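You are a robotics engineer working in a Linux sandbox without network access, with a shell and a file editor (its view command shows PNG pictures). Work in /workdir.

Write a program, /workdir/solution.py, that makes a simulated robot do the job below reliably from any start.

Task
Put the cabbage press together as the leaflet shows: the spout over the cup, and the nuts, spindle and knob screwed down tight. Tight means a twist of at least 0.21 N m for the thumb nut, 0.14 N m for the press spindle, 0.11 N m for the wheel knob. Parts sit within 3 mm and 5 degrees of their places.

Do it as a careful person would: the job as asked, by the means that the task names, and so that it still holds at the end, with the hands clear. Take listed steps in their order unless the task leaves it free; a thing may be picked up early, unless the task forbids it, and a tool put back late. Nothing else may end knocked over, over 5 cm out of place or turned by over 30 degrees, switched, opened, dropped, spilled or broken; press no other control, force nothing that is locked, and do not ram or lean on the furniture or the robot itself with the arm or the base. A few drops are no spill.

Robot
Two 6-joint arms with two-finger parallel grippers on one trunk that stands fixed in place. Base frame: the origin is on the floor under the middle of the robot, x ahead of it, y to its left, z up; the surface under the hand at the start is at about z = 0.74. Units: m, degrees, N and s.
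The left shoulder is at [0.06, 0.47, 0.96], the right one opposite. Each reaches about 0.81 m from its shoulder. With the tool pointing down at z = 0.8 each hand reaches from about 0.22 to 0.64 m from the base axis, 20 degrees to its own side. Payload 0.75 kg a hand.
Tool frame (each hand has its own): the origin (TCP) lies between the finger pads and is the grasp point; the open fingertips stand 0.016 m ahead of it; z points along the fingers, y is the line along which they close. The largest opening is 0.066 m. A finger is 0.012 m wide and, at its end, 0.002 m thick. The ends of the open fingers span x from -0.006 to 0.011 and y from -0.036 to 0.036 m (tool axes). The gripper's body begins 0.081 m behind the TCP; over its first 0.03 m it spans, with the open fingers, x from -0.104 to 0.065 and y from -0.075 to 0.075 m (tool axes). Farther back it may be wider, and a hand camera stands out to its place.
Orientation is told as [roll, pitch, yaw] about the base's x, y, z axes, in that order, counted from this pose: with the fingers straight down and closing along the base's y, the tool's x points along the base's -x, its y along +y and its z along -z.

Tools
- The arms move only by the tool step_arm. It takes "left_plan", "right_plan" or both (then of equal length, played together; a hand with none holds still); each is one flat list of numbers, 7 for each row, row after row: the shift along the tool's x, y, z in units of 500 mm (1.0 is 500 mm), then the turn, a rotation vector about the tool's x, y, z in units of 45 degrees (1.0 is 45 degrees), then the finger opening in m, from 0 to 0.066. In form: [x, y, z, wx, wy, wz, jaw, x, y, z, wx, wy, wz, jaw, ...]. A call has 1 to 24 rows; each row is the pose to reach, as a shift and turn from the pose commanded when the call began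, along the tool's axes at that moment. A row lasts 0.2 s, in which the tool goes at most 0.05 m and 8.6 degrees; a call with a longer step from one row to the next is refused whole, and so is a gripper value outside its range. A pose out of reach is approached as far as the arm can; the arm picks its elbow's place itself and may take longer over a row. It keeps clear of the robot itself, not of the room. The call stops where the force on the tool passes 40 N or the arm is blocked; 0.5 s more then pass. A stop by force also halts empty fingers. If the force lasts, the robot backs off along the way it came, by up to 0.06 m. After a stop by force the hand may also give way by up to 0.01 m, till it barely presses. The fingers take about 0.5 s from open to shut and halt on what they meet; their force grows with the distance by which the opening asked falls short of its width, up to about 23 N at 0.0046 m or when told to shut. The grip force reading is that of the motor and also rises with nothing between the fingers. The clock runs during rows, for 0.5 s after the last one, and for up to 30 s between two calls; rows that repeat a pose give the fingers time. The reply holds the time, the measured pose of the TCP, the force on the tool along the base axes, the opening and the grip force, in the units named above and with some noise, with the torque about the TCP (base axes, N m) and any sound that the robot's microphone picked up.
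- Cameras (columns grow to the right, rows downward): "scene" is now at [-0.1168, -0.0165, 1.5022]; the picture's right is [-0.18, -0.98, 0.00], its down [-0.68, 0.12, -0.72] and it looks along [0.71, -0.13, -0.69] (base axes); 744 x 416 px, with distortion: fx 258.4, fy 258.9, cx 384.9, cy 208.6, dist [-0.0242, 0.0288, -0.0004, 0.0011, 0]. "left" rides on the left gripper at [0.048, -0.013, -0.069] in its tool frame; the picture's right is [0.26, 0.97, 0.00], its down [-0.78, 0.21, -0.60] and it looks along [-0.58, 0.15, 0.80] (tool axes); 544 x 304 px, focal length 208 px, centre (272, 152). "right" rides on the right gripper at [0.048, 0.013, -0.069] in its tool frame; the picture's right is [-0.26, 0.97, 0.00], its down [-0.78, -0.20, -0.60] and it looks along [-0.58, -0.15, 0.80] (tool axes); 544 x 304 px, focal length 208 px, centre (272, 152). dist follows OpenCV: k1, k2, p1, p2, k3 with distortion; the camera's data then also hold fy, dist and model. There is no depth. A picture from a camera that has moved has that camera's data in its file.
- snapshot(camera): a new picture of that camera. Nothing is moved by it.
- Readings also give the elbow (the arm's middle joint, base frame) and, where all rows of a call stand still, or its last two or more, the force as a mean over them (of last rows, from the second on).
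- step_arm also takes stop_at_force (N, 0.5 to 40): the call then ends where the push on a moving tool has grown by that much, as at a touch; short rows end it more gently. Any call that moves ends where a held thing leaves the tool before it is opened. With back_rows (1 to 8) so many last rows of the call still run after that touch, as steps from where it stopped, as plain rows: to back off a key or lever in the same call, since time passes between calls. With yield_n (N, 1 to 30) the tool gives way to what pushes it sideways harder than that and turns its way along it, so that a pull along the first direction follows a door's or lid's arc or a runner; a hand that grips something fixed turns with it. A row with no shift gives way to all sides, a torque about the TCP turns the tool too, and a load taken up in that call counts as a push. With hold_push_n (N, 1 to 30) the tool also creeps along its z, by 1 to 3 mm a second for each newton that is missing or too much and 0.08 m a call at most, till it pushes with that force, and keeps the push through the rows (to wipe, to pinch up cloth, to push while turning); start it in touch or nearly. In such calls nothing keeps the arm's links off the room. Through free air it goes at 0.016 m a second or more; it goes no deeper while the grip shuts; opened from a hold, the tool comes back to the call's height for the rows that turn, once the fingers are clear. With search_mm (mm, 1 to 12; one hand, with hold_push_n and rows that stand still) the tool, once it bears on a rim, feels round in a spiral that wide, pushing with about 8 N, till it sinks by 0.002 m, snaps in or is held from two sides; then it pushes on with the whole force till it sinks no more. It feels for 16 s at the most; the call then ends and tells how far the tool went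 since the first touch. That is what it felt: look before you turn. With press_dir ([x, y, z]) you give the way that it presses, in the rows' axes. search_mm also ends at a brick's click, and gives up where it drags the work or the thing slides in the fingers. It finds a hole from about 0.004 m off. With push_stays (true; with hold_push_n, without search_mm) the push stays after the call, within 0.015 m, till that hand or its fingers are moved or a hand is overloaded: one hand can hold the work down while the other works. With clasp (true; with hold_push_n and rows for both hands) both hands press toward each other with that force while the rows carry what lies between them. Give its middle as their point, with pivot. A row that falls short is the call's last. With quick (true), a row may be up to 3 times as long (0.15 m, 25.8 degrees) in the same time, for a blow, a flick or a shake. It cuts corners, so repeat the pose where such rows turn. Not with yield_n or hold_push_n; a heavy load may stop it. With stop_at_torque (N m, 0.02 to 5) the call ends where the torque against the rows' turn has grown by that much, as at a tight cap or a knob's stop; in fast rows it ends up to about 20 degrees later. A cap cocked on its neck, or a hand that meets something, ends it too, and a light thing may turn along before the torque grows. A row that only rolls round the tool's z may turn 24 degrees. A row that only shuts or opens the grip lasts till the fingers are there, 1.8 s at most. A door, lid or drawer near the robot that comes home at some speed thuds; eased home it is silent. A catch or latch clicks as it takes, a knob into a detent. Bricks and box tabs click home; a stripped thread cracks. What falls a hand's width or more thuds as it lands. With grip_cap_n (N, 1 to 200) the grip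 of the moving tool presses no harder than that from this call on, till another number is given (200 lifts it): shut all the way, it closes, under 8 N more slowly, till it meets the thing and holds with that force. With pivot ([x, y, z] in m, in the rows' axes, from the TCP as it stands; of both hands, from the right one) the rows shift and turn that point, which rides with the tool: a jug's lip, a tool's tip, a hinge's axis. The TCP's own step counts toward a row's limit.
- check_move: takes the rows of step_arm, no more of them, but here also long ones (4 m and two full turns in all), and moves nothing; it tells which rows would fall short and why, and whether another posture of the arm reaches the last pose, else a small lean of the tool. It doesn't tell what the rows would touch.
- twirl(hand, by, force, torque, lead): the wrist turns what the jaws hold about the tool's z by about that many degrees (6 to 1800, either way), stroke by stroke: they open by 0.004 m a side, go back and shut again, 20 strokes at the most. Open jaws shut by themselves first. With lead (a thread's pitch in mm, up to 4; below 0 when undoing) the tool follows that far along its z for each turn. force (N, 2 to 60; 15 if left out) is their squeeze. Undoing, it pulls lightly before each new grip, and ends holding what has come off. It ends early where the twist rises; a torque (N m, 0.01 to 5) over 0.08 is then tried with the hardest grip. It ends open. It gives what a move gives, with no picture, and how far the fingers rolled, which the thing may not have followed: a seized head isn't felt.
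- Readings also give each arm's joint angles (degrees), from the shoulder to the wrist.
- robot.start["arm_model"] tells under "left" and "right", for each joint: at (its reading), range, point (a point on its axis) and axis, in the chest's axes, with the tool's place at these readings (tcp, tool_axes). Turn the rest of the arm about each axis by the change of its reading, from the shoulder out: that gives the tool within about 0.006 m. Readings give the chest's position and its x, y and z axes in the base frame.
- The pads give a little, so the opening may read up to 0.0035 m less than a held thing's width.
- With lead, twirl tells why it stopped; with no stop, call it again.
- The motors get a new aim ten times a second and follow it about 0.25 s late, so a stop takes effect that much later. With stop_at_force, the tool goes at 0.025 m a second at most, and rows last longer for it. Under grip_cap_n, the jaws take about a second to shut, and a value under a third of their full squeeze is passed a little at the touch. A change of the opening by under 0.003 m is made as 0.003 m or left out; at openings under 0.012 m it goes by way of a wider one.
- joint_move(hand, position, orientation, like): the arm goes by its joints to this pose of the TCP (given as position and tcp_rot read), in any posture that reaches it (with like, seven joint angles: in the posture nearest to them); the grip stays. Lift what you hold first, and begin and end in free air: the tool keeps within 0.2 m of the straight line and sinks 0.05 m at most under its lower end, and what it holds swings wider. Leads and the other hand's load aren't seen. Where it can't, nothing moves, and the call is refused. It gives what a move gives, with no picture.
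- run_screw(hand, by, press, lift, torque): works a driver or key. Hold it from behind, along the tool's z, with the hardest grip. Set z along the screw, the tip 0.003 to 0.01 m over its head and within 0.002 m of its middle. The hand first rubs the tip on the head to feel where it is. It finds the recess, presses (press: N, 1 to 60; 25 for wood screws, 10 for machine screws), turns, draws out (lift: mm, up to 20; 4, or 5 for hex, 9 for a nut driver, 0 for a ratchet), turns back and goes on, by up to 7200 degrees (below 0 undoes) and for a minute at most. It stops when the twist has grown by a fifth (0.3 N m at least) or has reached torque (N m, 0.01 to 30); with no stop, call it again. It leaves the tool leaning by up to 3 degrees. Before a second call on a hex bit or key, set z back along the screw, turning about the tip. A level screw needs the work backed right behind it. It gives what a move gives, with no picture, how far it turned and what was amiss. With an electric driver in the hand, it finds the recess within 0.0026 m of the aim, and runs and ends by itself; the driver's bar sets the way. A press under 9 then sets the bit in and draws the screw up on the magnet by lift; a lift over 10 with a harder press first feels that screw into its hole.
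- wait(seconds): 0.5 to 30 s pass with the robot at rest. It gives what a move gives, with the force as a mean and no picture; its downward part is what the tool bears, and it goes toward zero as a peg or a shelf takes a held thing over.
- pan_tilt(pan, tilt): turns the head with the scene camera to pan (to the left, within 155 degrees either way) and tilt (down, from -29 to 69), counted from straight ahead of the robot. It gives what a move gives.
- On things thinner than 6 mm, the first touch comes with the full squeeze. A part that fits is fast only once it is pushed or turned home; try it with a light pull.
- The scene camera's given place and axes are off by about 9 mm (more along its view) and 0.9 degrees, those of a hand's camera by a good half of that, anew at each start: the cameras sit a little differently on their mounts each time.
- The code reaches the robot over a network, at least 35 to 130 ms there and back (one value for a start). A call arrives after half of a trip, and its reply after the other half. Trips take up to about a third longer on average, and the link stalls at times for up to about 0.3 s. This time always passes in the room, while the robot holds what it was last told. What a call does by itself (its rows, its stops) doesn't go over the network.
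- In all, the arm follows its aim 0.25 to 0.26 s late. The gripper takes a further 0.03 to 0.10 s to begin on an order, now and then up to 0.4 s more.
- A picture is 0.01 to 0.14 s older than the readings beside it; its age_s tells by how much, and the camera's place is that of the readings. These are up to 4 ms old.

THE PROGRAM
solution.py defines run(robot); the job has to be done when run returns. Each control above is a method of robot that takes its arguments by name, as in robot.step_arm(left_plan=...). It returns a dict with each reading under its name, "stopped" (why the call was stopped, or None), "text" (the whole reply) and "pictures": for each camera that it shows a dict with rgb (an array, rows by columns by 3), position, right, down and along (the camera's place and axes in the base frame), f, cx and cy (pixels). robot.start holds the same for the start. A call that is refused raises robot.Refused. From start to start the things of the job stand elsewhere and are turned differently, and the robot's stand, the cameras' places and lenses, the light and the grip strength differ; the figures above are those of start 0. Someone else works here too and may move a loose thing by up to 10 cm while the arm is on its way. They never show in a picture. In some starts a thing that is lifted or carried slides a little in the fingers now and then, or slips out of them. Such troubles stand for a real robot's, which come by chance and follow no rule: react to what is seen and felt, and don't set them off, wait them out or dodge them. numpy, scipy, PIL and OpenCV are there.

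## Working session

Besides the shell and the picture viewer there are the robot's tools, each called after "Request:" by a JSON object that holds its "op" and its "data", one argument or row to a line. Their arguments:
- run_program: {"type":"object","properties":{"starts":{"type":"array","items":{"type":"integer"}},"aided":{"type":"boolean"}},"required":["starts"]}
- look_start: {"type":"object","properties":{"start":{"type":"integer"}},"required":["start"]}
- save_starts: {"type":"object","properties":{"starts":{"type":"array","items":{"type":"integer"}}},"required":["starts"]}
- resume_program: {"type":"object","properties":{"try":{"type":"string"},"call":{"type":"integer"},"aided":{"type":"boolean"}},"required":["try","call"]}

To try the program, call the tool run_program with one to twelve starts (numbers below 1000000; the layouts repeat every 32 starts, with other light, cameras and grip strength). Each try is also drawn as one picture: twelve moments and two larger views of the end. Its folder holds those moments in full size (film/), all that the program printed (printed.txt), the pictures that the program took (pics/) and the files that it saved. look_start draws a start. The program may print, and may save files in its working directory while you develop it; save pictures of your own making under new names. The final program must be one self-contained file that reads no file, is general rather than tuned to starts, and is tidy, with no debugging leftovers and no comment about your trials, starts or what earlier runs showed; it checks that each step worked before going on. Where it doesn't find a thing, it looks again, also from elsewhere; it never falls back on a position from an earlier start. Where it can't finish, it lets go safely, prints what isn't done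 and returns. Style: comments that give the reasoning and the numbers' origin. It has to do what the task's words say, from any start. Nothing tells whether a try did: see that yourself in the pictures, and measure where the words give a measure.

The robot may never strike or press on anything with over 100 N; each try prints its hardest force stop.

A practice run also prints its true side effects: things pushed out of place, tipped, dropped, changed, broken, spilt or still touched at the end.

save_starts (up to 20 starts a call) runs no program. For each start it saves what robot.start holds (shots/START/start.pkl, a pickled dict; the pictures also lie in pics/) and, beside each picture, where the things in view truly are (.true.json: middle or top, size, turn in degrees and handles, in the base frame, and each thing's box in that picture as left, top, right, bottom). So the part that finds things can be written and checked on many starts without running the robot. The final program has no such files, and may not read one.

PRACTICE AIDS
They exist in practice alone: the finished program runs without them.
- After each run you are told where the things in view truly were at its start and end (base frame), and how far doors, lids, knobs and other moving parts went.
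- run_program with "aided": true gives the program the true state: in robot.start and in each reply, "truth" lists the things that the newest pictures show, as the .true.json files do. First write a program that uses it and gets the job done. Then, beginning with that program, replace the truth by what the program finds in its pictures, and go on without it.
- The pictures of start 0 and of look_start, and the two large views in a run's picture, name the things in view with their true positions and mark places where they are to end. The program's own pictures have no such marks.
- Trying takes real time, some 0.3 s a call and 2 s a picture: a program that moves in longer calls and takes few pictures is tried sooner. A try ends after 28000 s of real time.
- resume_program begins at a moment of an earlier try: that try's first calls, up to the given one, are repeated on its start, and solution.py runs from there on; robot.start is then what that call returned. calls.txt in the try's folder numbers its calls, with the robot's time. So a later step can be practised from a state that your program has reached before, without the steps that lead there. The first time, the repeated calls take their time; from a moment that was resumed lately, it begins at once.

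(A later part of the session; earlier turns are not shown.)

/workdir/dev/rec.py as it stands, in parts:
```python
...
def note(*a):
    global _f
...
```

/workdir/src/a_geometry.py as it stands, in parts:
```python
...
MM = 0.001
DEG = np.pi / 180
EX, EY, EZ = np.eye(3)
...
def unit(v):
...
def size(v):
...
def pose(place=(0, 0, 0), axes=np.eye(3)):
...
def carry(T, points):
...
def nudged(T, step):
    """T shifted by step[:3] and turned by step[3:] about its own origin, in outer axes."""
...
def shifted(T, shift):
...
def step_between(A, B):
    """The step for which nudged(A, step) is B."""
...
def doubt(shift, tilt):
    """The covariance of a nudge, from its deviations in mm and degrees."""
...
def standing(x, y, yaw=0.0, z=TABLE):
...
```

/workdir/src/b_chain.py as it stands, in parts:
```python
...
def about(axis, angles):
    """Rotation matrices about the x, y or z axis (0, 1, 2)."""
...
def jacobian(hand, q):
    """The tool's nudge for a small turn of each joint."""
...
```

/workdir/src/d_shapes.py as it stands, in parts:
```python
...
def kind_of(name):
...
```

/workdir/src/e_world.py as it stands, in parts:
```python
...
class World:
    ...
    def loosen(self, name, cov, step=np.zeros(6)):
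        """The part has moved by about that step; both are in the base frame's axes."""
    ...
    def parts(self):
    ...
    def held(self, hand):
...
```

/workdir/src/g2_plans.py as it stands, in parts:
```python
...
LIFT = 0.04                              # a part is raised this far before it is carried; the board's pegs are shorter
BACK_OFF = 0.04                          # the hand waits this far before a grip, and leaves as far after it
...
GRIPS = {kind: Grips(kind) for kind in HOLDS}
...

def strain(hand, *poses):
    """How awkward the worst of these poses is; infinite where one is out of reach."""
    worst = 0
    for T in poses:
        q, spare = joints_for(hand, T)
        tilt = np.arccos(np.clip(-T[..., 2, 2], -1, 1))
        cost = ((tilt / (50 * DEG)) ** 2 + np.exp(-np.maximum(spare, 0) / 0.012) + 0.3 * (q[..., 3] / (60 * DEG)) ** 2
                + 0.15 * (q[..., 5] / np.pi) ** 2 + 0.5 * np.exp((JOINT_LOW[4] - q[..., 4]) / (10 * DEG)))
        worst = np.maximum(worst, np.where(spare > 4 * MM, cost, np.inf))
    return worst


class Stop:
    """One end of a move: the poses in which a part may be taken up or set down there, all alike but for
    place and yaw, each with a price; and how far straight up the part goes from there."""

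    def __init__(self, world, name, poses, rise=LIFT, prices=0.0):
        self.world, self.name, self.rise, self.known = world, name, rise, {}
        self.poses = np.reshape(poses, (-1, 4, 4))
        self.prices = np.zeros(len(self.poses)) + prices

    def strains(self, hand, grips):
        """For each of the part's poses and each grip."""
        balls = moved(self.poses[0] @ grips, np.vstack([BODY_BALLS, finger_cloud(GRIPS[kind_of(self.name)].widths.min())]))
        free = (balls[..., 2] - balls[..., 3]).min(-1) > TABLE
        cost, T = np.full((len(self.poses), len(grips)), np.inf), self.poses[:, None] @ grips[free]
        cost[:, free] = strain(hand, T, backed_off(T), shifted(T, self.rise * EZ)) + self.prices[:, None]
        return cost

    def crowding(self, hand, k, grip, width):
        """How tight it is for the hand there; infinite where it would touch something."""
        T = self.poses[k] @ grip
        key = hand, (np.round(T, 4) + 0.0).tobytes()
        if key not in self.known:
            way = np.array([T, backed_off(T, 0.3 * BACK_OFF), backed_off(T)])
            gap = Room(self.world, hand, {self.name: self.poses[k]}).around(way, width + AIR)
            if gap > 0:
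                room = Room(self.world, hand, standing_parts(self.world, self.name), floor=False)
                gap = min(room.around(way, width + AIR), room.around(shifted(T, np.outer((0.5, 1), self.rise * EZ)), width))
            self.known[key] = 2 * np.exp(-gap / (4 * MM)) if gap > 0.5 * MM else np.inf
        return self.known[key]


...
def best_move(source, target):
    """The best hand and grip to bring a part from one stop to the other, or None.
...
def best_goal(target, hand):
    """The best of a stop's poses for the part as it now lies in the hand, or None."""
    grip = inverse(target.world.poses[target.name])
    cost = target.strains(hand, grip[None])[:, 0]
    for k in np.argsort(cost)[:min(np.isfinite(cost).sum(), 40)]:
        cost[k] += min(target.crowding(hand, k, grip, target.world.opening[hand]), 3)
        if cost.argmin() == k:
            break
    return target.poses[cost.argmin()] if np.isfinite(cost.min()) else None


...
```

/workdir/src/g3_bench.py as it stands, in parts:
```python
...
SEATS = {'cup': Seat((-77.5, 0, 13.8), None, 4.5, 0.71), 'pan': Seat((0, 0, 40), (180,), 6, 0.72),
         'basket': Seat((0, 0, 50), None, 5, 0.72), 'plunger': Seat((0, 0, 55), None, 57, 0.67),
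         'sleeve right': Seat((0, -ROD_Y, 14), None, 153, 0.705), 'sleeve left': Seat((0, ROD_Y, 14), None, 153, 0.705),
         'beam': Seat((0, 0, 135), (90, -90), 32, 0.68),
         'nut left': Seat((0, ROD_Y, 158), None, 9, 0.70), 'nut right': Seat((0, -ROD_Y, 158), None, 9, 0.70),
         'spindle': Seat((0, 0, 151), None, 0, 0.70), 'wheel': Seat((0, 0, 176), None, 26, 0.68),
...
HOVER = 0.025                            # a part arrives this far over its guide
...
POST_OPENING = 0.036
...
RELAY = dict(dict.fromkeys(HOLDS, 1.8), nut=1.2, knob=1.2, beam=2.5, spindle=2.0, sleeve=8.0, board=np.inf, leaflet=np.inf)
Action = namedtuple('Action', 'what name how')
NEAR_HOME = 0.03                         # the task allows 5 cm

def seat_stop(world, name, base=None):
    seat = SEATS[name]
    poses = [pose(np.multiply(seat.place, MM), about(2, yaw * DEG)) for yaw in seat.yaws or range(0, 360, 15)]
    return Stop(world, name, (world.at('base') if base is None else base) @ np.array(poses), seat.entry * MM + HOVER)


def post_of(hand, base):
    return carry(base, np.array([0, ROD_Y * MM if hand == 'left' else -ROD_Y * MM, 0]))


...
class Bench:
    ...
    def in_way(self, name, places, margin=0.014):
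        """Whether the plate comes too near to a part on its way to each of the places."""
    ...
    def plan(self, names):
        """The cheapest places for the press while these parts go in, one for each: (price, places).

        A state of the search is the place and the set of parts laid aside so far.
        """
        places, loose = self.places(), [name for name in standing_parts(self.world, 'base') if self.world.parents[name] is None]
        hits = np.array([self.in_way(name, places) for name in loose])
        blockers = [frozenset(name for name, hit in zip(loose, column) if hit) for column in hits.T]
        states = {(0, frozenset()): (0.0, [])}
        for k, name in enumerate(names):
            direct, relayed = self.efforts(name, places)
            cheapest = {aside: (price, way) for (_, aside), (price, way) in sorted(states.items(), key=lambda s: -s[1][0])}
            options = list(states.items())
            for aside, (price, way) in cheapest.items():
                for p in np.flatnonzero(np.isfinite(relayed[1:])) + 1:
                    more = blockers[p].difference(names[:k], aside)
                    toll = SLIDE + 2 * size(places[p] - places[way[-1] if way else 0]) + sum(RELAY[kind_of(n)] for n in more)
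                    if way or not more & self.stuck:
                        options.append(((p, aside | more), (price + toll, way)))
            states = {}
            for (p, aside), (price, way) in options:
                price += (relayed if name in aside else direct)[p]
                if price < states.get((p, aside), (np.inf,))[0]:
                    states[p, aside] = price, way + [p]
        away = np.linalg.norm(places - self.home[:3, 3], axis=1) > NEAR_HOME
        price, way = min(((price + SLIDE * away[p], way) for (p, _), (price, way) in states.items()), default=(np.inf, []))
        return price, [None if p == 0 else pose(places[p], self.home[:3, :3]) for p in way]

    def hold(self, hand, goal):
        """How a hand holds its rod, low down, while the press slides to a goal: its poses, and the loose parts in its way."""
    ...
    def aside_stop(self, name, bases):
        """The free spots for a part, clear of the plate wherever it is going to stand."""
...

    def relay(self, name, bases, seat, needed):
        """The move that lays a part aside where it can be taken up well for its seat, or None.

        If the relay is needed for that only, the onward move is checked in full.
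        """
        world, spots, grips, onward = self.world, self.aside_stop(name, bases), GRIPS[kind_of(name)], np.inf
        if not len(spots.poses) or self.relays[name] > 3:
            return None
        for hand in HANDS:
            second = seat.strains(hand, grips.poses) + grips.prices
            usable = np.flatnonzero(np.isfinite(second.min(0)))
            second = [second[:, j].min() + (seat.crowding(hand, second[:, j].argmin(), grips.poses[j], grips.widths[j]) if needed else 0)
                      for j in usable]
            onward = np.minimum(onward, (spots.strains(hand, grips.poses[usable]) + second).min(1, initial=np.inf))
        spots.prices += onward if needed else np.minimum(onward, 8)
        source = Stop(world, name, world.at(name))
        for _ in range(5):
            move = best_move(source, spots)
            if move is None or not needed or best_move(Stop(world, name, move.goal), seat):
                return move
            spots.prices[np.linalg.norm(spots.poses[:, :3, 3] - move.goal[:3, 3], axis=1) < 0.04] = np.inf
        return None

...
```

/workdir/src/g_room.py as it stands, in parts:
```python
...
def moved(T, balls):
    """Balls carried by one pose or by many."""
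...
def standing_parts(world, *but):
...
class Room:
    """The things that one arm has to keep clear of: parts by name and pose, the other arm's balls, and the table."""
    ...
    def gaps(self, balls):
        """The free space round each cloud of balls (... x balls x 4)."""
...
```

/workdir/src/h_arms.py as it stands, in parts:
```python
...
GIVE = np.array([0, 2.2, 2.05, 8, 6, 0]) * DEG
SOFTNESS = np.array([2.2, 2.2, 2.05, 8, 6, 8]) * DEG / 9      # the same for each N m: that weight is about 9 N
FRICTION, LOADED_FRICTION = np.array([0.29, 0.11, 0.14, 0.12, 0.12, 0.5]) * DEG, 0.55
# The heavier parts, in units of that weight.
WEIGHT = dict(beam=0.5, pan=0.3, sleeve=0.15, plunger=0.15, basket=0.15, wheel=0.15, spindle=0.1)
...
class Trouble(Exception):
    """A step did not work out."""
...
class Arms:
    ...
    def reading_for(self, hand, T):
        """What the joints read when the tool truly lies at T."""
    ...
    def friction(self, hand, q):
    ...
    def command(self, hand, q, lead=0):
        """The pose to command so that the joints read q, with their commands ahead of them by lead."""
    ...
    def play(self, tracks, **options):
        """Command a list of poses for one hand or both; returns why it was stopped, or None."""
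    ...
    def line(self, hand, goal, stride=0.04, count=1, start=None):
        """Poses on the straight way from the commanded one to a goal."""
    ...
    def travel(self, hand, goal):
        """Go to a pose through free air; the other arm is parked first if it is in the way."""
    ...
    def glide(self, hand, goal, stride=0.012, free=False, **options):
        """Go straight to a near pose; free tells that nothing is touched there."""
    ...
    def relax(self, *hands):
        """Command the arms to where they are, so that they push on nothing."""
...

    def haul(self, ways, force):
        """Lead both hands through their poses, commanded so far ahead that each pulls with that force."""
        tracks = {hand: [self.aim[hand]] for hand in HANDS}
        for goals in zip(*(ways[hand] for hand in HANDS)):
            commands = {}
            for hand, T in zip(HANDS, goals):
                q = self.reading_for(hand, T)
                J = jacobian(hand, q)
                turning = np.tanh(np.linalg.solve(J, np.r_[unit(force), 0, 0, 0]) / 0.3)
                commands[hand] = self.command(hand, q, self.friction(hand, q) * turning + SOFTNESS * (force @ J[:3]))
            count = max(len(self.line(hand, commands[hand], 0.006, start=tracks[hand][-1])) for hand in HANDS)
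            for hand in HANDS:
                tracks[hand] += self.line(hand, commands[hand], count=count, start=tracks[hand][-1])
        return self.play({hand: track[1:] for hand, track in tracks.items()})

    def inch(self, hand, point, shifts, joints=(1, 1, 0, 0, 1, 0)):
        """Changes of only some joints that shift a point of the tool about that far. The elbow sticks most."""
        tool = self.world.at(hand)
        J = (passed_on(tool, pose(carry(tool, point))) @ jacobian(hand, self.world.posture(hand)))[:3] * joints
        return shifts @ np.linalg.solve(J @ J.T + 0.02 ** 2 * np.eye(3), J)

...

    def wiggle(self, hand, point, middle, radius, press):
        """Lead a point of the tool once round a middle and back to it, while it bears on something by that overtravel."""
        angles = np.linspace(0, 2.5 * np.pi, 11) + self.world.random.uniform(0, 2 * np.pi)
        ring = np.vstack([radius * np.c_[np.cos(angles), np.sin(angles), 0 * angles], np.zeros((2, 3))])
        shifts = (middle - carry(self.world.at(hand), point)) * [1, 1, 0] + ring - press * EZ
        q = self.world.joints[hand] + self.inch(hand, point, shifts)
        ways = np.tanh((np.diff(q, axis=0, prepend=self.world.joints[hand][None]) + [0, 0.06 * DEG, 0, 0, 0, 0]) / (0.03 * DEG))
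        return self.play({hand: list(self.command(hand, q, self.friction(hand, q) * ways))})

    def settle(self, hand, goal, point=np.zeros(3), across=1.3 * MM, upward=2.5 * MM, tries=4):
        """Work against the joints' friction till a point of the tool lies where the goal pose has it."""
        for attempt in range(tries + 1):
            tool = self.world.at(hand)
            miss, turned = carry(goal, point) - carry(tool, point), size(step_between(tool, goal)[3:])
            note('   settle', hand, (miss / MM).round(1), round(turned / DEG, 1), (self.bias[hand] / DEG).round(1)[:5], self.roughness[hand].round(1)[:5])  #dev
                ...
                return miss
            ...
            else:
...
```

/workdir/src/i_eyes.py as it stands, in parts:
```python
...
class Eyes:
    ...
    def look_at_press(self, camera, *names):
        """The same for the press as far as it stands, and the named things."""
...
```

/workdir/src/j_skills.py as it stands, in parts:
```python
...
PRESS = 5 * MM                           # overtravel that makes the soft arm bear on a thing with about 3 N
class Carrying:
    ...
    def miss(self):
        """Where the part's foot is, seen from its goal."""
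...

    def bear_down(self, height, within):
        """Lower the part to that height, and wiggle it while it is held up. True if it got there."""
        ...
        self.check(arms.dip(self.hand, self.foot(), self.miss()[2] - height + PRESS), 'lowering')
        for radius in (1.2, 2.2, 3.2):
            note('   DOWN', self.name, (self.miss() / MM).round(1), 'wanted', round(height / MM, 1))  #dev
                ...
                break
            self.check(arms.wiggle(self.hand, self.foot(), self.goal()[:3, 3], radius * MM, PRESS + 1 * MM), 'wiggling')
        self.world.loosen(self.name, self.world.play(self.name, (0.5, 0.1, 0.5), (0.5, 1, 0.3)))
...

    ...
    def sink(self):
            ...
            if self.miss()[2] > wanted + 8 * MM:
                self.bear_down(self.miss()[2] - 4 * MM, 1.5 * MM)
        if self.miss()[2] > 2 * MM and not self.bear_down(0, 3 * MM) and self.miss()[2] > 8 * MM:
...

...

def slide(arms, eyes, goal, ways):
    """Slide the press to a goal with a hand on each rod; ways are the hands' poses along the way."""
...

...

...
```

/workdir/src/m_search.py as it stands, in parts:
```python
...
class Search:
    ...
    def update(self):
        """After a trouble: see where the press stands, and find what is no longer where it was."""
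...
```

```bash
cd /workdir; python3 dev/sum.py 055 131 130; n=$(grep -n "ACTION slide" runs/055_start131/log.txt | cut -d: -f1 | tr '\n' ' '); echo $n; grep -n -A60 "ACTION slide" runs/055_start131/log.txt | grep -E "ACTION|SLID|TROUBLE|L n=.* R n=" | cut -c1-260 | sed -n 1,48p
```

```text
130/2 front -0.26 spindle:10mm@(0.604,-0.216) lean 82 pan:15mm@(0.397,0.296) lean 0 | S120 cup:l0.2 pan:l0.3 bas:l0.0 plu:l0.5 ~nutL:l1.4 ~nutR:r0.6 [692: the nut right is not where it was] >>0.36,0.01 sleR:r0.0 sleL:r1.2 [951: the sleeve left lies badly in the hand] sleL:r1.2 bea:r0.1 nutL:l0.4 [1333: the nut left is not where it was] nutL:r0.9 [1881: the grip on the nut left is 37 mm wide] [1947: the grip on the nut left is 37 mm wide] nutR:l0.5 >>0.36,-0.02 [2304: the press is not where it was] >>0.36,-0.02 [2351: the press is not where it was] >>0.36,-0.02 >>0.39,-0.03 [2494: sliding the press: stopped in row 9 (left hand): t] >>0.39,-0.03 [2572: sliding the press: stopped in row 8 (left hand): t] >>0.39,-0.03 [2650: sliding the press: stopped in row 8 (left hand): t]  t 1201.0
131/3 front -0.26 | S106 cup:l0.6 [185: the cup is not where it was] cup:l0.6 pan:l1.4 bas:l1.2 plu:r1.8 ~nutR:r1.0 >>0.41,-0.05 sleR:r1.0 sleL:r1.2 bea:r0.0 nutL:l0.1 nutR:r0.2 >>0.41,-0.08 [1729: sliding the press: stopped in row 2 (right hand):] ~spi:r3.5 spi:r1.7 whe:r0.0 kno:l1.0 >>0.54,0.01 [2559: sliding the press: stopped in row 6 (right hand):] >>0.54,0.01 [2640: sliding the press: stopped in row 10 (right hand):] >>0.54,0.01 [2721: sliding the press: stopped in row 6 (right hand):] >>0.54,0.01 [2802: sliding the press: stopped in row 7 (right hand):] >>0.54,0.01 [2883: sliding the press: stopped in row 5 (right hand):]  t 1470.5
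578 1680 2510 2592 2673 2754 2835
578:ACTION slide base [ 0.407 -0.05   0.74 ] t 336.3
604-      #190 t=354.1  L n=1 p=[547.2  97.7 800. ] F=[7.3, -3.9, 0.1] w=7.8/33.1 R n=1 p=[548.2 -74.5 813.5] F=[-12.7, -8.9, 4.5] w=7.8/33.0   
605-      #191 t=359.5  L n=24 p=[458.6  62.  801.6] F=[18.9, -5.6, -0.6] w=7.8/33.2 R n=24 p=[ 445.4 -114.2  814.3] F=[19.1, 12.5, -0.5] w=7.4/32.7   
606-      #192 t=361.7  L n=8 p=[423.9  47.2 801.8] F=[19.3, -6.0, -0.9] w=7.8/32.6 R n=8 p=[ 405.8 -130.4  814.4] F=[13.8, 11.5, -1.0] w=7.8/32.9   
607-   SLID [[-17.4, -7.1], [1.9, -7.1]]
608-      #193 t=362.8  L n=3 p=[417.9  44.3 801.9] F=[18.1, -0.5, 0.1] w=7.8/33.2 R n=3 p=[ 400.6 -133.2  814.3] F=[14.7, 15.9, -0.5] w=7.8/32.9   
609-   SLID [[-11.4, -4.2], [7.0, -4.2]]
610-      #194 t=364.0  L n=3 p=[413.   42.1 801.9] F=[20.4, -0.8, -0.2] w=7.8/33.2 R n=3 p=[ 398.1 -135.8  814.4] F=[-2.0, 6.9, 0.5] w=7.8/32.9   
611-   SLID [[-6.5, -1.8], [9.6, -1.8]]
612-      #195 t=365.2  L n=3 p=[412.   41.8 801.9] F=[27.0, -3.3, -2.4] w=7.8/33.1 R n=3 p=[ 398.4 -136.   814.3] F=[-17.1, -3.1, 6.4] w=7.8/32.9   
613-   SLID [[-5.5, -1.6], [9.3, -1.6]]
614-      #196 t=366.4  L n=3 p=[408.4  42.5 801.8] F=[27.5, -4.9, -2.5] w=7.8/33.2 R n=3 p=[ 399.7 -135.9  813.6] F=[-27.3, -9.7, 14.9] w=8.2/33.4   
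615-      #197 t=367.5  L n=2 p=[408.6  42.  801.2] F=[2.9, -2.8, -0.5] w=7.8/33.0 R n=2 p=[ 399.6 -136.   813.8] F=[-0.1, -2.9, 1.6] w=7.8/33.0   
616-      #198 t=368.5  L n=1 p=[409.1  42.3 801.2] F=[4.3, -3.6, -2.3] w=35.9/0.0 R n=1 p=[ 400.8 -135.2  814.5] F=[-0.4, -1.0, 1.4] w=35.9/0.1   
632-ACTION put sleeve right ('right', np.float64(1.0), array([ 0.398, -0.132,  0.754]), 'tilt', 30) t 371.2
1680:ACTION slide base [ 0.407 -0.08   0.74 ] t 827.8
1715-      #524 t=852.9  L n=1 p=[409.1  38.3 832.3] F=[-5.5, 8.8, 3.1] w=18.7/33.5 R n=1 p=[ 399.2 -133.2  821.2] F=[-5.5, -4.9, 4.2] w=17.9/33.2   
1716-      #525 t=855.6  L n=11 p=[418.2  15.9 831.3] F=[-7.3, 23.9, 2.3] w=18.7/33.1 R n=11 p=[ 397.4 -154.5  820.9] F=[4.3, 17.0, -1.3] w=17.9/33.1   
1717-   SLID [[-12.3, -11.0], [9.8, -11.0]]
1718-      #526 t=856.8  L n=3 p=[416.3   8.9 831.6] F=[-1.7, 22.1, 1.3] w=18.7/32.6 R n=3 p=[ 398.5 -162.5  820.9] F=[-10.1, 10.8, 0.4] w=17.9/33.0   
1719-   SLID [[-10.4, -3.5], [8.7, -3.5]]
1720-      #527 t=858.0  L n=3 p=[414.    7.9 831.7] F=[3.7, 18.4, -1.3] w=18.7/32.6 R n=3 p=[ 399.8 -163.9  820.7] F=[-22.0, 3.7, 5.6] w=17.9/33.5   
1721-   SLID [[-8.1, -2.3], [7.4, -2.3]]
1722-      #528 t=858.9  L n=2 p=[411.1   7.6 831.4] F=[10.4, 12.3, -1.7] w=18.7/33.3 R n=2 p=[ 401.  -164.7  820.3] F=[-32.6, -2.1, 10.8] w=17.9/32.9   
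1723-   SLID [[-5.2, -1.7], [6.1, -1.7]]
1724-      #529 t=860.1  L n=2 p=[409.5   7.3 831.4] F=[-0.2, -1.9, -0.3] w=18.7/33.0 R n=2 p=[ 403.2 -165.1  820.5] F=[1.0, -2.4, 2.0] w=17.9/33.1  STOP stopped in row 2 (right hand): the force on the tool passed its limit at 40 N (the readings are from after
1725-      #530 t=860.9  L n=1 p=[409.3   7.3 831.4] F=[-0.5, 0.7, -7.2] w=18.7/33.2 R n=1 p=[ 403.1 -165.   820.6] F=[2.1, -2.6, -6.4] w=17.9/32.6   
1726-      #531 t=861.8  L n=1 p=[409.9   6.4 833.8] F=[0.3, -1.1, -5.2] w=35.9/0.0 R n=1 p=[ 405.2 -164.2  822. ] F=[4.1, 0.7, -4.9] w=35.9/0.0   
1729-TROUBLE sliding the press: stopped in row 2 (right hand): the force on the tool passed its limit at 40 N (the readings are from after the stop); the commanded pose is now the measured one
2510:ACTION slide base [0.538 0.005 0.74 ] t 1241.2
2552-      #758 t=1266.7  L n=1 p=[409.8   8.3 810.8] F=[-7.4, 7.4, 3.6] w=17.9/33.2 R n=1 p=[ 402.7 -163.5  821.3] F=[-2.3, -3.6, 4.7] w=18.3/32.9   
2553-      #759 t=1268.4  L n=24 p=[410.5   8.7 810.5] F=[-3.5, 3.8, 3.7] w=17.9/32.5 R n=24 p=[ 405.8 -161.3  819.9] F=[3.5, 1.6, 1.0] w=17.9/33.1  STOP stopped in row 6 (right hand): the force on the tool passed its limit at 40 N (the readings are from after
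2554-   SLID [[128.8, 81.6], [132.8, 81.6]]
2555-      #760 t=1269.4  L n=1 p=[410.2   8.8 810.6] F=[1.2, 0.8, -5.0] w=17.9/32.7 R n=1 p=[ 405.5 -161.3  820. ] F=[0.1, 0.3, -9.7] w=17.9/33.1   
2556-      #761 t=1270.3  L n=1 p=[410.5   8.9 811.5] F=[-1.1, -0.1, -7.1] w=35.9/0.0 R n=1 p=[ 406.7 -160.7  823.3] F=[3.4, 0.4, -4.7] w=35.9/0.2   
2559-TROUBLE sliding the press: stopped in row 6 (right hand): the force on the tool passed its limit at 40 N (the readings are from after the stop); the commanded pose is now the measured one
2592:ACTION slide base [0.539 0.005 0.74 ] t 1291.9
2633-      #783 t=1311.4  L n=1 p=[410.2  10.5 810.8] F=[-6.5, 6.7, 2.9] w=18.3/33.2 R n=1 p=[ 405.6 -162.1  819.1] F=[-5.4, -5.1, 5.7] w=17.9/32.6   
2634-      #784 t=1313.8  L n=24 p=[417.6  13.4 810.5] F=[0.8, 0.8, 1.4] w=18.3/33.7 R n=24 p=[ 418.3 -146.3  815.3] F=[12.7, 8.4, -0.7] w=14.4/33.4  STOP stopped in row 10 (right hand): the force on the tool passed its limit at 40 N (the readings are from aft
2635-   SLID [[121.3, 72.8], [119.7, 72.8]]
2636-      #785 t=1314.6  L n=1 p=[417.5  13.5 810.4] F=[0.7, 0.1, -5.7] w=18.3/33.0 R n=1 p=[ 418.2 -146.3  815.3] F=[9.2, 7.0, -9.0] w=14.4/33.3   
2637-      #786 t=1315.5  L n=1 p=[416.5  11.5 812.8] F=[2.2, -2.4, -5.3] w=36.3/0.1 R n=1 p=[ 418.8 -145.9  819.4] F=[6.1, 2.3, -6.8] w=36.3/0.0   
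2640-TROUBLE sliding the press: stopped in row 10 (right hand): the force on the tool passed its limit at 40 N (the readings are from after the stop); the commanded pose is now the measured one
2673:ACTION slide base [0.539 0.005 0.74 ] t 1337.1
2714-      #808 t=1357.3  L n=1 p=[418.1   2.9 800.3] F=[-7.0, 6.2, 4.1] w=18.3/33.1 R n=1 p=[ 403.4 -166.5  820.2] F=[-5.9, -4.6, 3.6] w=17.9/32.8   
2715-      #809 t=1359.0  L n=24 p=[419.3   4.2 800.4] F=[-3.9, 5.1, 2.0] w=17.9/33.3 R n=24 p=[ 409.4 -164.7  819. ] F=[5.6, 3.2, 0.0] w=17.9/32.8  STOP stopped in row 6 (right hand): the force on the tool passed its limit at 40 N (the readings are from after
2716-   SLID [[120.5, 85.1], [129.2, 85.1]]
2717-      #810 t=1359.8  L n=1 p=[419.2   4.3 800.4] F=[3.7, -0.7, -6.9] w=17.9/33.2 R n=1 p=[ 409.3 -164.7  819. ] F=[1.6, 1.9, -6.6] w=17.9/32.7   
```

```bash
cd /workdir; cp -r src bak/c10_src; python3 - <<'E'
def edit(p,*pairs):
    s=open(p).read()
    for a,b in pairs:
        assert s.count(a)==1,(p,a,s.count(a)); s=s.replace(a,b)
    open(p,'w').write(s)
def between(p,a,b,new):
    s=open(p).read(); i=s.index(a); j=s.index(b,i) if b else len(s); open(p,'w').write(s[:i]+new+s[j:])
edit('src/h_arms.py',
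("SOFTNESS = np.array([2.2, 2.2, 2.05, 8, 6, 8]) * DEG / 9      # the same for each N m: that weight is about 9 N",
 "SOFTNESS = np.array([0.62, 0.24, 0.21, 0.9, 0.67, 0.9]) * DEG          # and each N m of torque by this much"),
("# The heavier parts, in units of that weight.","# The heavier parts, in units of the arm's weight, which is about 9 N."))
between('src/h_arms.py','    def haul(','    def inch(','''    def haul(self, goals, force):
        """Lead both hands to their goals, commanded so far ahead that each pulls with that force."""
        commands = {}
        for hand, T in goals.items():
            q = self.reading_for(hand, T)
            J = jacobian(hand, q)
            turning = np.tanh(np.linalg.solve(J, np.r_[unit(force[:2]), 0, 0, 0, 0]) / 0.3)
            commands[hand] = self.command(hand, q, self.friction(hand, q) * turning + SOFTNESS * (force @ J[:3]))
        count = max(len(self.line(hand, commands[hand], 0.008)) for hand in HANDS)
        return self.play({hand: self.line(hand, commands[hand], count=count) for hand in HANDS})

''')
between('src/h_arms.py','    def wiggle(','    def settle(','''    def wiggle(self, hand, point, middle, radius, press, guided):
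        """Lead a point of the tool about a middle and back to it, while it bears on something by that overtravel.

        To find a guide it goes once round. In a guide it jams at the sides, so there it crosses the middle
        again and again while the wrist rocks.
        """
        angles = np.linspace(0, np.pi, 22) if guided else np.linspace(0, 2.5 * np.pi, 11)
        radii, rock = (radius * np.sin(3 * angles), 1.5 * DEG * np.sin(4 * angles)) if guided else (radius, 0 * angles)
        angles = angles + self.world.random.uniform(0, 2 * np.pi)
        figure = np.pad(np.c_[radii * np.cos(angles), radii * np.sin(angles), 0 * angles], ((0, 2), (0, 0)))
        shifts = (middle - carry(self.world.at(hand), point)) * [1, 1, 0] + figure - press * EZ
        q = self.world.joints[hand] + self.inch(hand, point, shifts) + np.outer(np.r_[rock, 0, 0], np.eye(6)[5])
        ways = np.tanh((np.diff(q, axis=0, prepend=self.world.joints[hand][None]) + [0, 0.06 * DEG, 0, 0, 0, 0]) / (0.03 * DEG))
        return self.play({hand: list(self.command(hand, q, self.friction(hand, q) * ways))})

''')
edit('src/j_skills.py',
('''    def bear_down(self, height, within):''','''    def bear_down(self, height, within, guided=False):'''),
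('''        for radius in (1.2, 2.2, 3.2):''','''        for radius in (2.5, 4, 6) if guided else (1.2, 2.2, 3.2):'''),
("radius * MM, PRESS + 1 * MM), 'wiggling')","radius * MM, PRESS + 1 * MM, guided), 'wiggling')"),
("self.bear_down(self.miss()[2] - 4 * MM, 1.5 * MM)","self.bear_down(self.miss()[2] - 4 * MM, 1.5 * MM, guided=True)"))
between('src/j_skills.py','def slide(',None,'''class Sliding:
    """The press on its way to another place, with a hand on each rod; ways are the hands' poses along it."""

    def __init__(self, arms, eyes, goal, ways):
        self.arms, self.eyes, self.world, self.goal, self.ways = arms, eyes, arms.world, goal, ways
        self.start, self.held = self.world.at('base'), {}        # held: where each hand is, from the foot of its rod

    def take_hold(self):
        arms, world = self.arms, self.world
        for hand in HANDS:
            arms.jaw[hand] = POST_OPENING
            arms.travel(hand, self.ways[hand][0] @ pose(-BACK_OFF * EZ))
            if not self.eyes.look_at_press(hand):
                raise Trouble('the press is not where it was')
        planned, self.start = self.start, world.at('base')
        for hand in HANDS:
            grip = shifted(self.ways[hand][0], post_of(hand, self.start) - post_of(hand, planned))
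            arms.settle(hand, grip, across=2.5 * MM, upward=5 * MM, tries=2)
        self.set_jaws(0)
        self.held = {hand: world.at(hand)[:3, 3] - post_of(hand, self.start) for hand in HANDS}

    def set_jaws(self, opening):
        self.arms.jaw = dict.fromkeys(HANDS, opening)
        self.arms.play({hand: [self.arms.aim[hand]] for hand in HANDS})

    def pull(self):
        """The force for each hand. As read from the arms' bend, the bare base takes 12.5 N a hand, and each part
        0.4 of its weight more. Once the nuts hold all together, the hands also bear some of the weight."""
        built = [kind_of(name) for name in self.world.parts() if self.world.parents[name] == 'base']
        lift = 5 * (built.count('nut') == 2)
        drag = 12.5 + 3.6 * sum(WEIGHT.get(kind, 0) for kind in built) - 0.8 * lift
        return 0.9 * drag * unit((self.goal - self.start)[:3, 3] * [1, 1, 0]) + lift * EZ

    def pose_at(self, hand, share):
        """Where the hand is after that share of the way."""
        way = self.ways[hand]
        post = post_of(hand, nudged(self.start, share * step_between(self.start, self.goal)))
        return pose(post + self.held[hand], nudged(way[0], share * step_between(way[0], way[-1]))[:3, :3])

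    def haul(self):
        """Go by stretches of 25 mm at most. What a hand lags behind after one is added to its commands for the next."""
        count, trims = int(np.ceil(size((self.goal - self.start)[:2, 3]) / 0.025)), np.zeros((2, 3))
        for stretch in range(1, count + 4):
            goals = [self.pose_at(hand, min(stretch / count, 1)) for hand in HANDS]
            stopped = self.arms.haul({hand: shifted(T, trim) for hand, T, trim in zip(HANDS, goals, trims)}, self.pull())
            misses = np.array([(T - self.world.at(hand))[:3, 3] * [1, 1, 0] for hand, T in zip(HANDS, goals)])
            note('   SLID', stretch, count, (misses[:, :2] / MM).round(1).tolist())  #dev
            if stopped or min(self.world.opening.values()) < 3.5 * MM:
                raise Trouble(f'sliding the press: {stopped or "a hand has lost its rod"}')
            if stretch < count:
                misses[:, 1] = misses[:, 1].mean()               # the rods' distance cannot change
                trims += np.clip(0.6 * misses, -0.015, 0.015)
            elif size(misses.mean(0)) > 4 * MM:                  # turning it on the spot would take too much force
                trims += np.clip(1.2 * misses.mean(0), -0.012, 0.012)
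            else:
                break

    def let_go(self):
        arms, world = self.arms, self.world
        arms.relax(*HANDS)
        left, right = (world.at(hand)[:3, 3] - self.held[hand] for hand in HANDS)
        now = standing(*(left + right)[:2] / 2, np.arctan2(*(left - right)[1::-1]) - np.pi / 2)
        world.loosen('base', doubt(np.array([5, 5, 0]), np.array([0, 0, 2.5])), step_between(self.start, now) * [1, 1, 0, 0, 0, 1])
        self.set_jaws(POST_OPENING)
        for hand in HANDS:
            arms.glide(hand, world.at(hand) @ pose(-BACK_OFF * EZ))

    def run(self):
        self.take_hold()
        try:
            if min(self.world.opening.values()) < 3.5 * MM:
                raise Trouble('a hand has missed its rod')
            self.haul()
        finally:
            self.let_go()
        if not [name for hand in HANDS for name in self.eyes.look_at_press(hand)]:
            raise Trouble('the press is not where the hands left it')
''')
# planner
edit('src/g2_plans.py',
('''def strain(hand, *poses):
    """How awkward the worst of these poses is; infinite where one is out of reach."""''',
'''def strain(hand, *poses, margin=4 * MM):
    """How awkward the worst of these poses is; infinite where one is not within reach by that margin."""'''),
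("np.exp(-np.maximum(spare, 0) / 0.012) +","3 * np.exp(-np.maximum(spare, 0) / 0.008) +"),
("np.where(spare > 4 * MM, cost, np.inf))","np.where(spare > margin, cost, np.inf))"),
('''    place and yaw, each with a price; and how far straight up the part goes from there."""

    def __init__(self, world, name, poses, rise=LIFT, prices=0.0):
        self.world, self.name, self.rise, self.known = world, name, rise, {}
''','''    place and yaw, each with a price; how far straight up the part goes from there; and the other parts' poses."""

    def __init__(self, world, name, poses, rise=LIFT, prices=0.0, others=None):
        self.world, self.name, self.rise, self.known = world, name, rise, {}
        self.others = others or standing_parts(world, name)
'''),
("    def strains(self, hand, grips):","    def strains(self, hand, grips, margin=4 * MM):"),
("shifted(T, self.rise * EZ)) + self.prices","shifted(T, self.rise * EZ), margin=margin) + self.prices"),
("Room(self.world, hand, standing_parts(self.world, self.name), floor=False)","Room(self.world, hand, self.others, floor=False)"),
("cost = target.strains(hand, grip[None])[:, 0]","cost = target.strains(hand, grip[None], margin=1 * MM)[:, 0]"))
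E
sed -n 1,200p dev/dry.py | cut -c1-220
```

```text
import sys; sys.path[:0]=['/workdir/dev','/workdir/src']
from rec import *
from g3_bench import *
from t2 import NAMES,tpose,merged
import lay
def fill(w,truths,sd=3,spin=None):
    sp=None
    for kind in('nut','sleeve'):
        ts=sorted([t for t in truths if NAMES.get(t['name'])==kind],key=lambda t:-t['centre'][1])
        for t,side in zip(ts,('left','right')): w.add(kind+' '+side,tpose(t),doubt(np.array([sd,sd,.2]),np.array([.1,.1,sd/2])))
    for t in truths:
        n=NAMES.get(t['name'])
        if n=='spindle' and spin is not None:
            sp=t
        elif n not in(None,'spindle','nut','sleeve'): w.add(n,tpose(t),doubt(np.array([sd,sd,.2]),np.array([.1,.1,sd/2])))
    if spin is not None and sp:
        best=None
        for a in spin+np.arange(0,6.28,.4):
            R=about(2,a)@about(1,sp['tilt']*DEG); T=pose(np.array(sp['centre'])-R[:,2]*.041,R); g=min(Room(w,floor=False).gaps(moved(T,SKIN['spindle'])),0.002)
            if best is None or g>best[0]: best=g,T
        w.add('spindle',best[1],doubt(3,5))
def dry(s,spin):
    st=pickle.load(open(f'/workdir/shots/{s}/start.pkl','rb')); w=World(st); tr=merged(lay.things(s)); fill(w,tr,spin=spin)
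    b=w.at('base')[:3,3]; w.add('leaflet',standing(b[0]+0.165,b[1]),doubt(10,2))
    for n in SEATS:
        if n not in w.poses: print(s,'missing',n); return
    B=Bench(w,b[0]-.25); todo=list(SEATS); out=f'{s} ({b[0]:.3f},{b[1]:.2f}):'; t0=time.time()
    for _ in range(40):
        if not todo and size(w.at('base')[:3,3]-b)<.035: break
        act=B.next_action(todo) if todo else B.way_home()
        if act is None: 
            out+=f' **NONE {todo[:1]}**'
            if not todo: break
            act=Action('put',todo[0],Move(0,'x',0,0,seat_stop(w,todo[0]).poses[0])); B.unfit=[]
        n,m=act.name,act.how
        if act.what=='slide': w.poses['base']=g=m[0]; out+=f' >>({g[0,3]:.2f},{g[1,3]:.2f})'
        elif act.what=='relay': w.poses[n]=m.goal; B.relays[n]+=1; out+=f' ~{n}:{m.hand[0]}{m.cost:.1f}'
        else:
            out+=f' {n[:2]}:{m.hand[0]}{m.cost:.1f}'; todo.remove(n)
            w.poses[n]=shifted(m.goal,-EZ*dict(nut=.007,spindle=.03,knob=.0075).get(kind_of(n),0)); w.attach(n,'base')
    print(out,f'[{time.time()-t0:.0f}s]',flush=True)
if __name__=='__main__':
    for s in sys.argv[1:]: dry(int(s),np.random.default_rng(int(s)).uniform(0,6.28))
```

```bash
cd /workdir; cat > dev/ed.py <<'E'
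def edit(p,*pairs):
    s=open(p).read()
    for a,b in pairs:
        assert s.count(a)==1,(p,a,s.count(a)); s=s.replace(a,b)
    open(p,'w').write(s)
def between(p,a,b,new):
    s=open(p).read(); i=s.index(a); j=s.index(b,i) if b else len(s); open(p,'w').write(s[:i]+new+s[j:])
E
python3 - <<'E'
import sys; sys.path[:0]=['dev']
from ed import *
p='src/g3_bench.py'
between(p,'def seat_stop(','def post_of(','''def seats(name, base):
    seat = SEATS[name]
    return base @ np.array([pose(np.multiply(seat.place, MM), about(2, yaw * DEG)) for yaw in seat.yaws or range(0, 360, 15)])


def seat_stop(world, name, others=None):
    others = others or standing_parts(world, name)
    return Stop(world, name, seats(name, others['base']), SEATS[name].entry * MM + HOVER, others=others)


def loose_parts(world):
    return [name for name in standing_parts(world, 'base') if world.parents[name] is None]


''')
edit(p,("places, loose = self.places(), [name for name in standing_parts(self.world, 'base') if self.world.parents[name] is None]",
        "places, loose = self.places(), loose_parts(self.world)"))
between(p,'    def relay(',None,'''    def foreseen(self, name, later):
        """The other parts' poses when this one's turn comes; later tells where the press stands for each, in order."""
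        world, base, others = self.world, later[name], standing_parts(self.world, name)
        others.update({other: base @ world.poses[other] for other in others if world.parents[other] == 'base'}, base=base)
        others.update({other: seats(other, base)[0] for other in list(later)[:list(later).index(name)]})
        return others

    def hemmed_in(self, name, later):
        """Whether no hand will get at the part when its turn comes."""
        stop = Stop(self.world, name, self.world.at(name), others=self.foreseen(name, later))
        return best_move(stop, stop) is None

    def covers(self, name):
        """Whether the part lies on another one, which would lift it along."""
        room = Room(self.world, None, {name: self.world.at(name)}, floor=False)
        return any(room.gaps(moved(shifted(self.world.at(other), height * EZ), SKIN[kind_of(other)] * [1, 1, 1, 0])) < -1 * MM
                   for other in loose_parts(self.world) if other != name and other in SEATS for height in (0.008, 0.015, 0.022))

    def relay(self, name, later, needed, via=()):
        """The action that lays a part aside where it can be taken up well for its seat, or None.

        Unless the relay is needed for that, any free spot does in the end. The press may first go via other poses.
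        """
        world, others, grips, onward = self.world, self.foreseen(name, later), GRIPS[kind_of(name)], np.inf
        spots, seat = self.aside_stop(name, [world.at('base'), *via, *later.values(), self.home]), seat_stop(world, name, others)
        if not len(spots.poses) or self.relays[name] > 3:
            return None
        for hand in HANDS:
            second = seat.strains(hand, grips.poses) + grips.prices
            usable = np.flatnonzero(np.isfinite(second.min(0)))
            second = [second[:, j].min() + seat.crowding(hand, second[:, j].argmin(), grips.poses[j], grips.widths[j]) for j in usable]
            onward = np.minimum(onward, (spots.strains(hand, grips.poses[usable]) + second).min(1, initial=np.inf))
        spots.prices += onward if needed else np.minimum(onward, 8)
        source, first = Stop(world, name, world.at(name)), None
        for _ in range(6):
            move = best_move(source, spots)
            if move is None:
                break
            if best_move(Stop(world, name, move.goal, others=others), seat):
                return Action('relay', name, move)
            first = first or Action('relay', name, move)
            spots.prices[np.linalg.norm(spots.poses[:, :3, 3] - move.goal[:3, 3], axis=1) < 0.04] = np.inf
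        return None if needed else first

    def toward(self, goal, later):
        """The next action in sliding the press to a goal, or None if that proves no good."""
        holds = {hand: self.hold(hand, goal) for hand in HANDS}
        blockers = [name for name in loose_parts(self.world) if self.in_way(name, goal[None, :3, 3])[0]]
        blockers += [name for _, near in holds.values() for name in near]
        if any(poses is None for poses, _ in holds.values()) or set(blockers) - set(later):
            self.barred.append(goal[:3, 3])
            return None
        if not blockers:
            return Action('slide', 'base', (goal, {hand: poses for hand, (poses, _) in holds.items()}))
        action = first_of(self.relay(name, later, False, [goal]) for name in blockers)
        if action is None:
            self.stuck.update(blockers)
        return action

    def detour(self, name, later):
        """The next action in sliding the press to where it leaves a hand room to take a part, or None."""
        places, tried = self.places()[1:], []
        prices = 2 * np.linalg.norm(places - self.world.at('base')[:3, 3], axis=1)
        prices += sum(np.where(self.in_way(other, places), RELAY[kind_of(other)], 0) for other in loose_parts(self.world))
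        for place in places[np.argsort(prices)[:np.isfinite(prices).sum()]]:
            if all(size(place - other) > 0.03 for other in [self.world.at('base')[:3, 3], *tried]):
                tried.append(place)
                goal = pose(place, self.home[:3, :3])
                action = None if self.hemmed_in(name, {name: goal}) else self.toward(goal, later)
                if action:
                    return action
        return None

    def rescue(self, later):
        """The action that gets a part out of a bad place while it can still be done, or None."""
        places = np.array([base[:3, 3] for base in later.values()])
        for k, name in enumerate(later):
            if self.covers(name):
                action = self.relay(name, later, False)
            elif not self.in_way(name, places[:k + 1]).any() and self.hemmed_in(name, later):
                action = self.relay(name, later, True) or (None if k else self.detour(name, later))
            else:
                continue
            if action:
                return action
        return None

    def put(self, name, later):
        """The action that puts a part in, or first lays it where it is easier to take; else None."""
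        move = best_move(Stop(self.world, name, self.world.at(name)), seat_stop(self.world, name))
        awkward = move is None or move.cost > 4 and kind_of(name) != 'sleeve' and not self.relays[name]
        return awkward and self.relay(name, later, True) or move and Action('put', name, move)

    def next_action(self, names):
        """What to do next so that these parts get into the press: a slide, a relay or the putting in of the first."""
        here, self.barred, self.stuck = self.world.at('base'), [], set()
        swapped = [{'nut left': 'nut right', 'nut right': 'nut left'}.get(name, name) for name in names]
        orders = [names, swapped] if {*names} == {*swapped} else [names]
        for _ in range(20):
            (_, way), order = min(((self.plan(order), order) for order in orders), key=lambda option: option[0][0])
            if not way:
                break
            name, later = order[0], {name: here if T is None else T for name, T in zip(order, way)}
            action = self.rescue(later) or (self.put(name, later) if way[0] is None else self.toward(way[0], later))
            if action:
                return action
            if way[0] is None:
                if sum(part == name for part, _ in self.unfit) >= 3:
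                    break
                self.unfit.append((name, here[:3, 3]))
        return None

    def way_home(self, names):
        """The next action in taking the press back, as far as the hands can go with it; these parts are still loose."""
        away = unit(self.world.at('base')[:3, 3] - self.home[:3, 3])
        return first_of(self.toward(shifted(self.home, short * away), dict.fromkeys(names, self.world.at('base')))
                        for short in (0.01, 0.02, NEAR_HOME))
''')
edit(p,('''def seats(name, base):''','''def first_of(options):
    return next((option for option in options if option), None)


def seats(name, base):'''))
E
cat src/c_pictures.py | sed -n 1,60p
```

```text
from a_geometry import *

# ----------------------------------------------------------------------------
# Pictures: finding the edges that a part's model foretells.
# ----------------------------------------------------------------------------

# Tint of each stuff as (red - green, yellow - blue) over brightness, with the table as grey.
TINT = dict(green=(-0.12, 0.05), red=(0.30, 0.15), brass=(0.09, 0.30), wood=(0.08, 0.14))
# Which of two grey stuffs is the brighter, where that does not depend on reflections.
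SHADE = dict(black=-1, finger=-1, hole=-1, table=0, green=0, red=0, brass=0, wood=0)


def tint_of(rgb):
    r, g, b = np.moveaxis(rgb, -1, 0)
    return np.stack([r - g, (r + g) / 2 - b], -1) / (r + g + b + 0.1)[..., None]


class Picture:
    """One camera picture with its lens model."""

    def __init__(self, shot, balance=(1, 1, 1)):
        self.rgb = (shot['rgb'] * np.asarray(balance) / 255).astype(np.float32)
        self.focal = np.array([shot['f'], shot.get('fy', shot['f'])])
        self.centre = np.array([shot['cx'], shot['cy']]) - 0.5      # pixel centres are whole numbers
        self.dist = np.array(shot.get('dist', np.zeros(5)), float)
        self.extent = np.array(self.rgb.shape[1::-1])
        u, _, v = np.linalg.svd(np.array([shot['right'], shot['down'], shot['along']]).T)
        self.told = pose(shot['position'], u @ v)
        self.maps = {}

    def pixels(self, points):
        """Where points, given in the camera's axes, show."""
        xy = np.clip(points[..., :2] / np.maximum(points[..., 2:], 1e-3), -3, 3)
        if self.dist.any():
            k1, k2, p1, p2, k3 = self.dist
            x, y = xy[..., :1], xy[..., 1:]
            rr = x * x + y * y
            xy = xy * (1 + rr * (k1 + rr * (k2 + rr * k3))) + np.concatenate(
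                [2 * p1 * x * y + p2 * (rr + 2 * x * x), p1 * (rr + 2 * y * y) + 2 * p2 * x * y], -1)
        return xy * self.focal + self.centre

    def rays(self, pixels):
        """Unit rays through pixels, in the camera's axes."""
        xy = (pixels - self.centre) / self.focal
        for _ in range(6 if self.dist.any() else 0):
            xy = xy + 0.8 * (pixels - self.pixels(np.c_[xy, np.ones(len(xy))])) / self.focal
        return unit(np.c_[xy, np.ones(len(xy))])

    def inside(self, pixels, border=3):
        return np.all((pixels > border) & (pixels < self.extent - 1 - border), -1)

    def sample(self, pixels, image=None):
        image = self.rgb if image is None else image
        return np.stack([map_coordinates(image[..., k], [pixels[..., 1], pixels[..., 0]], order=1, mode='nearest')
                         for k in range(image.shape[2])], -1)

    def slopes(self, blur):
        """Gradients along x and y of the two tints and of log brightness, at one scale."""
        if blur not in self.maps:
            soft = cv2.GaussianBlur(self.rgb, (0, 0), 0.7)
```

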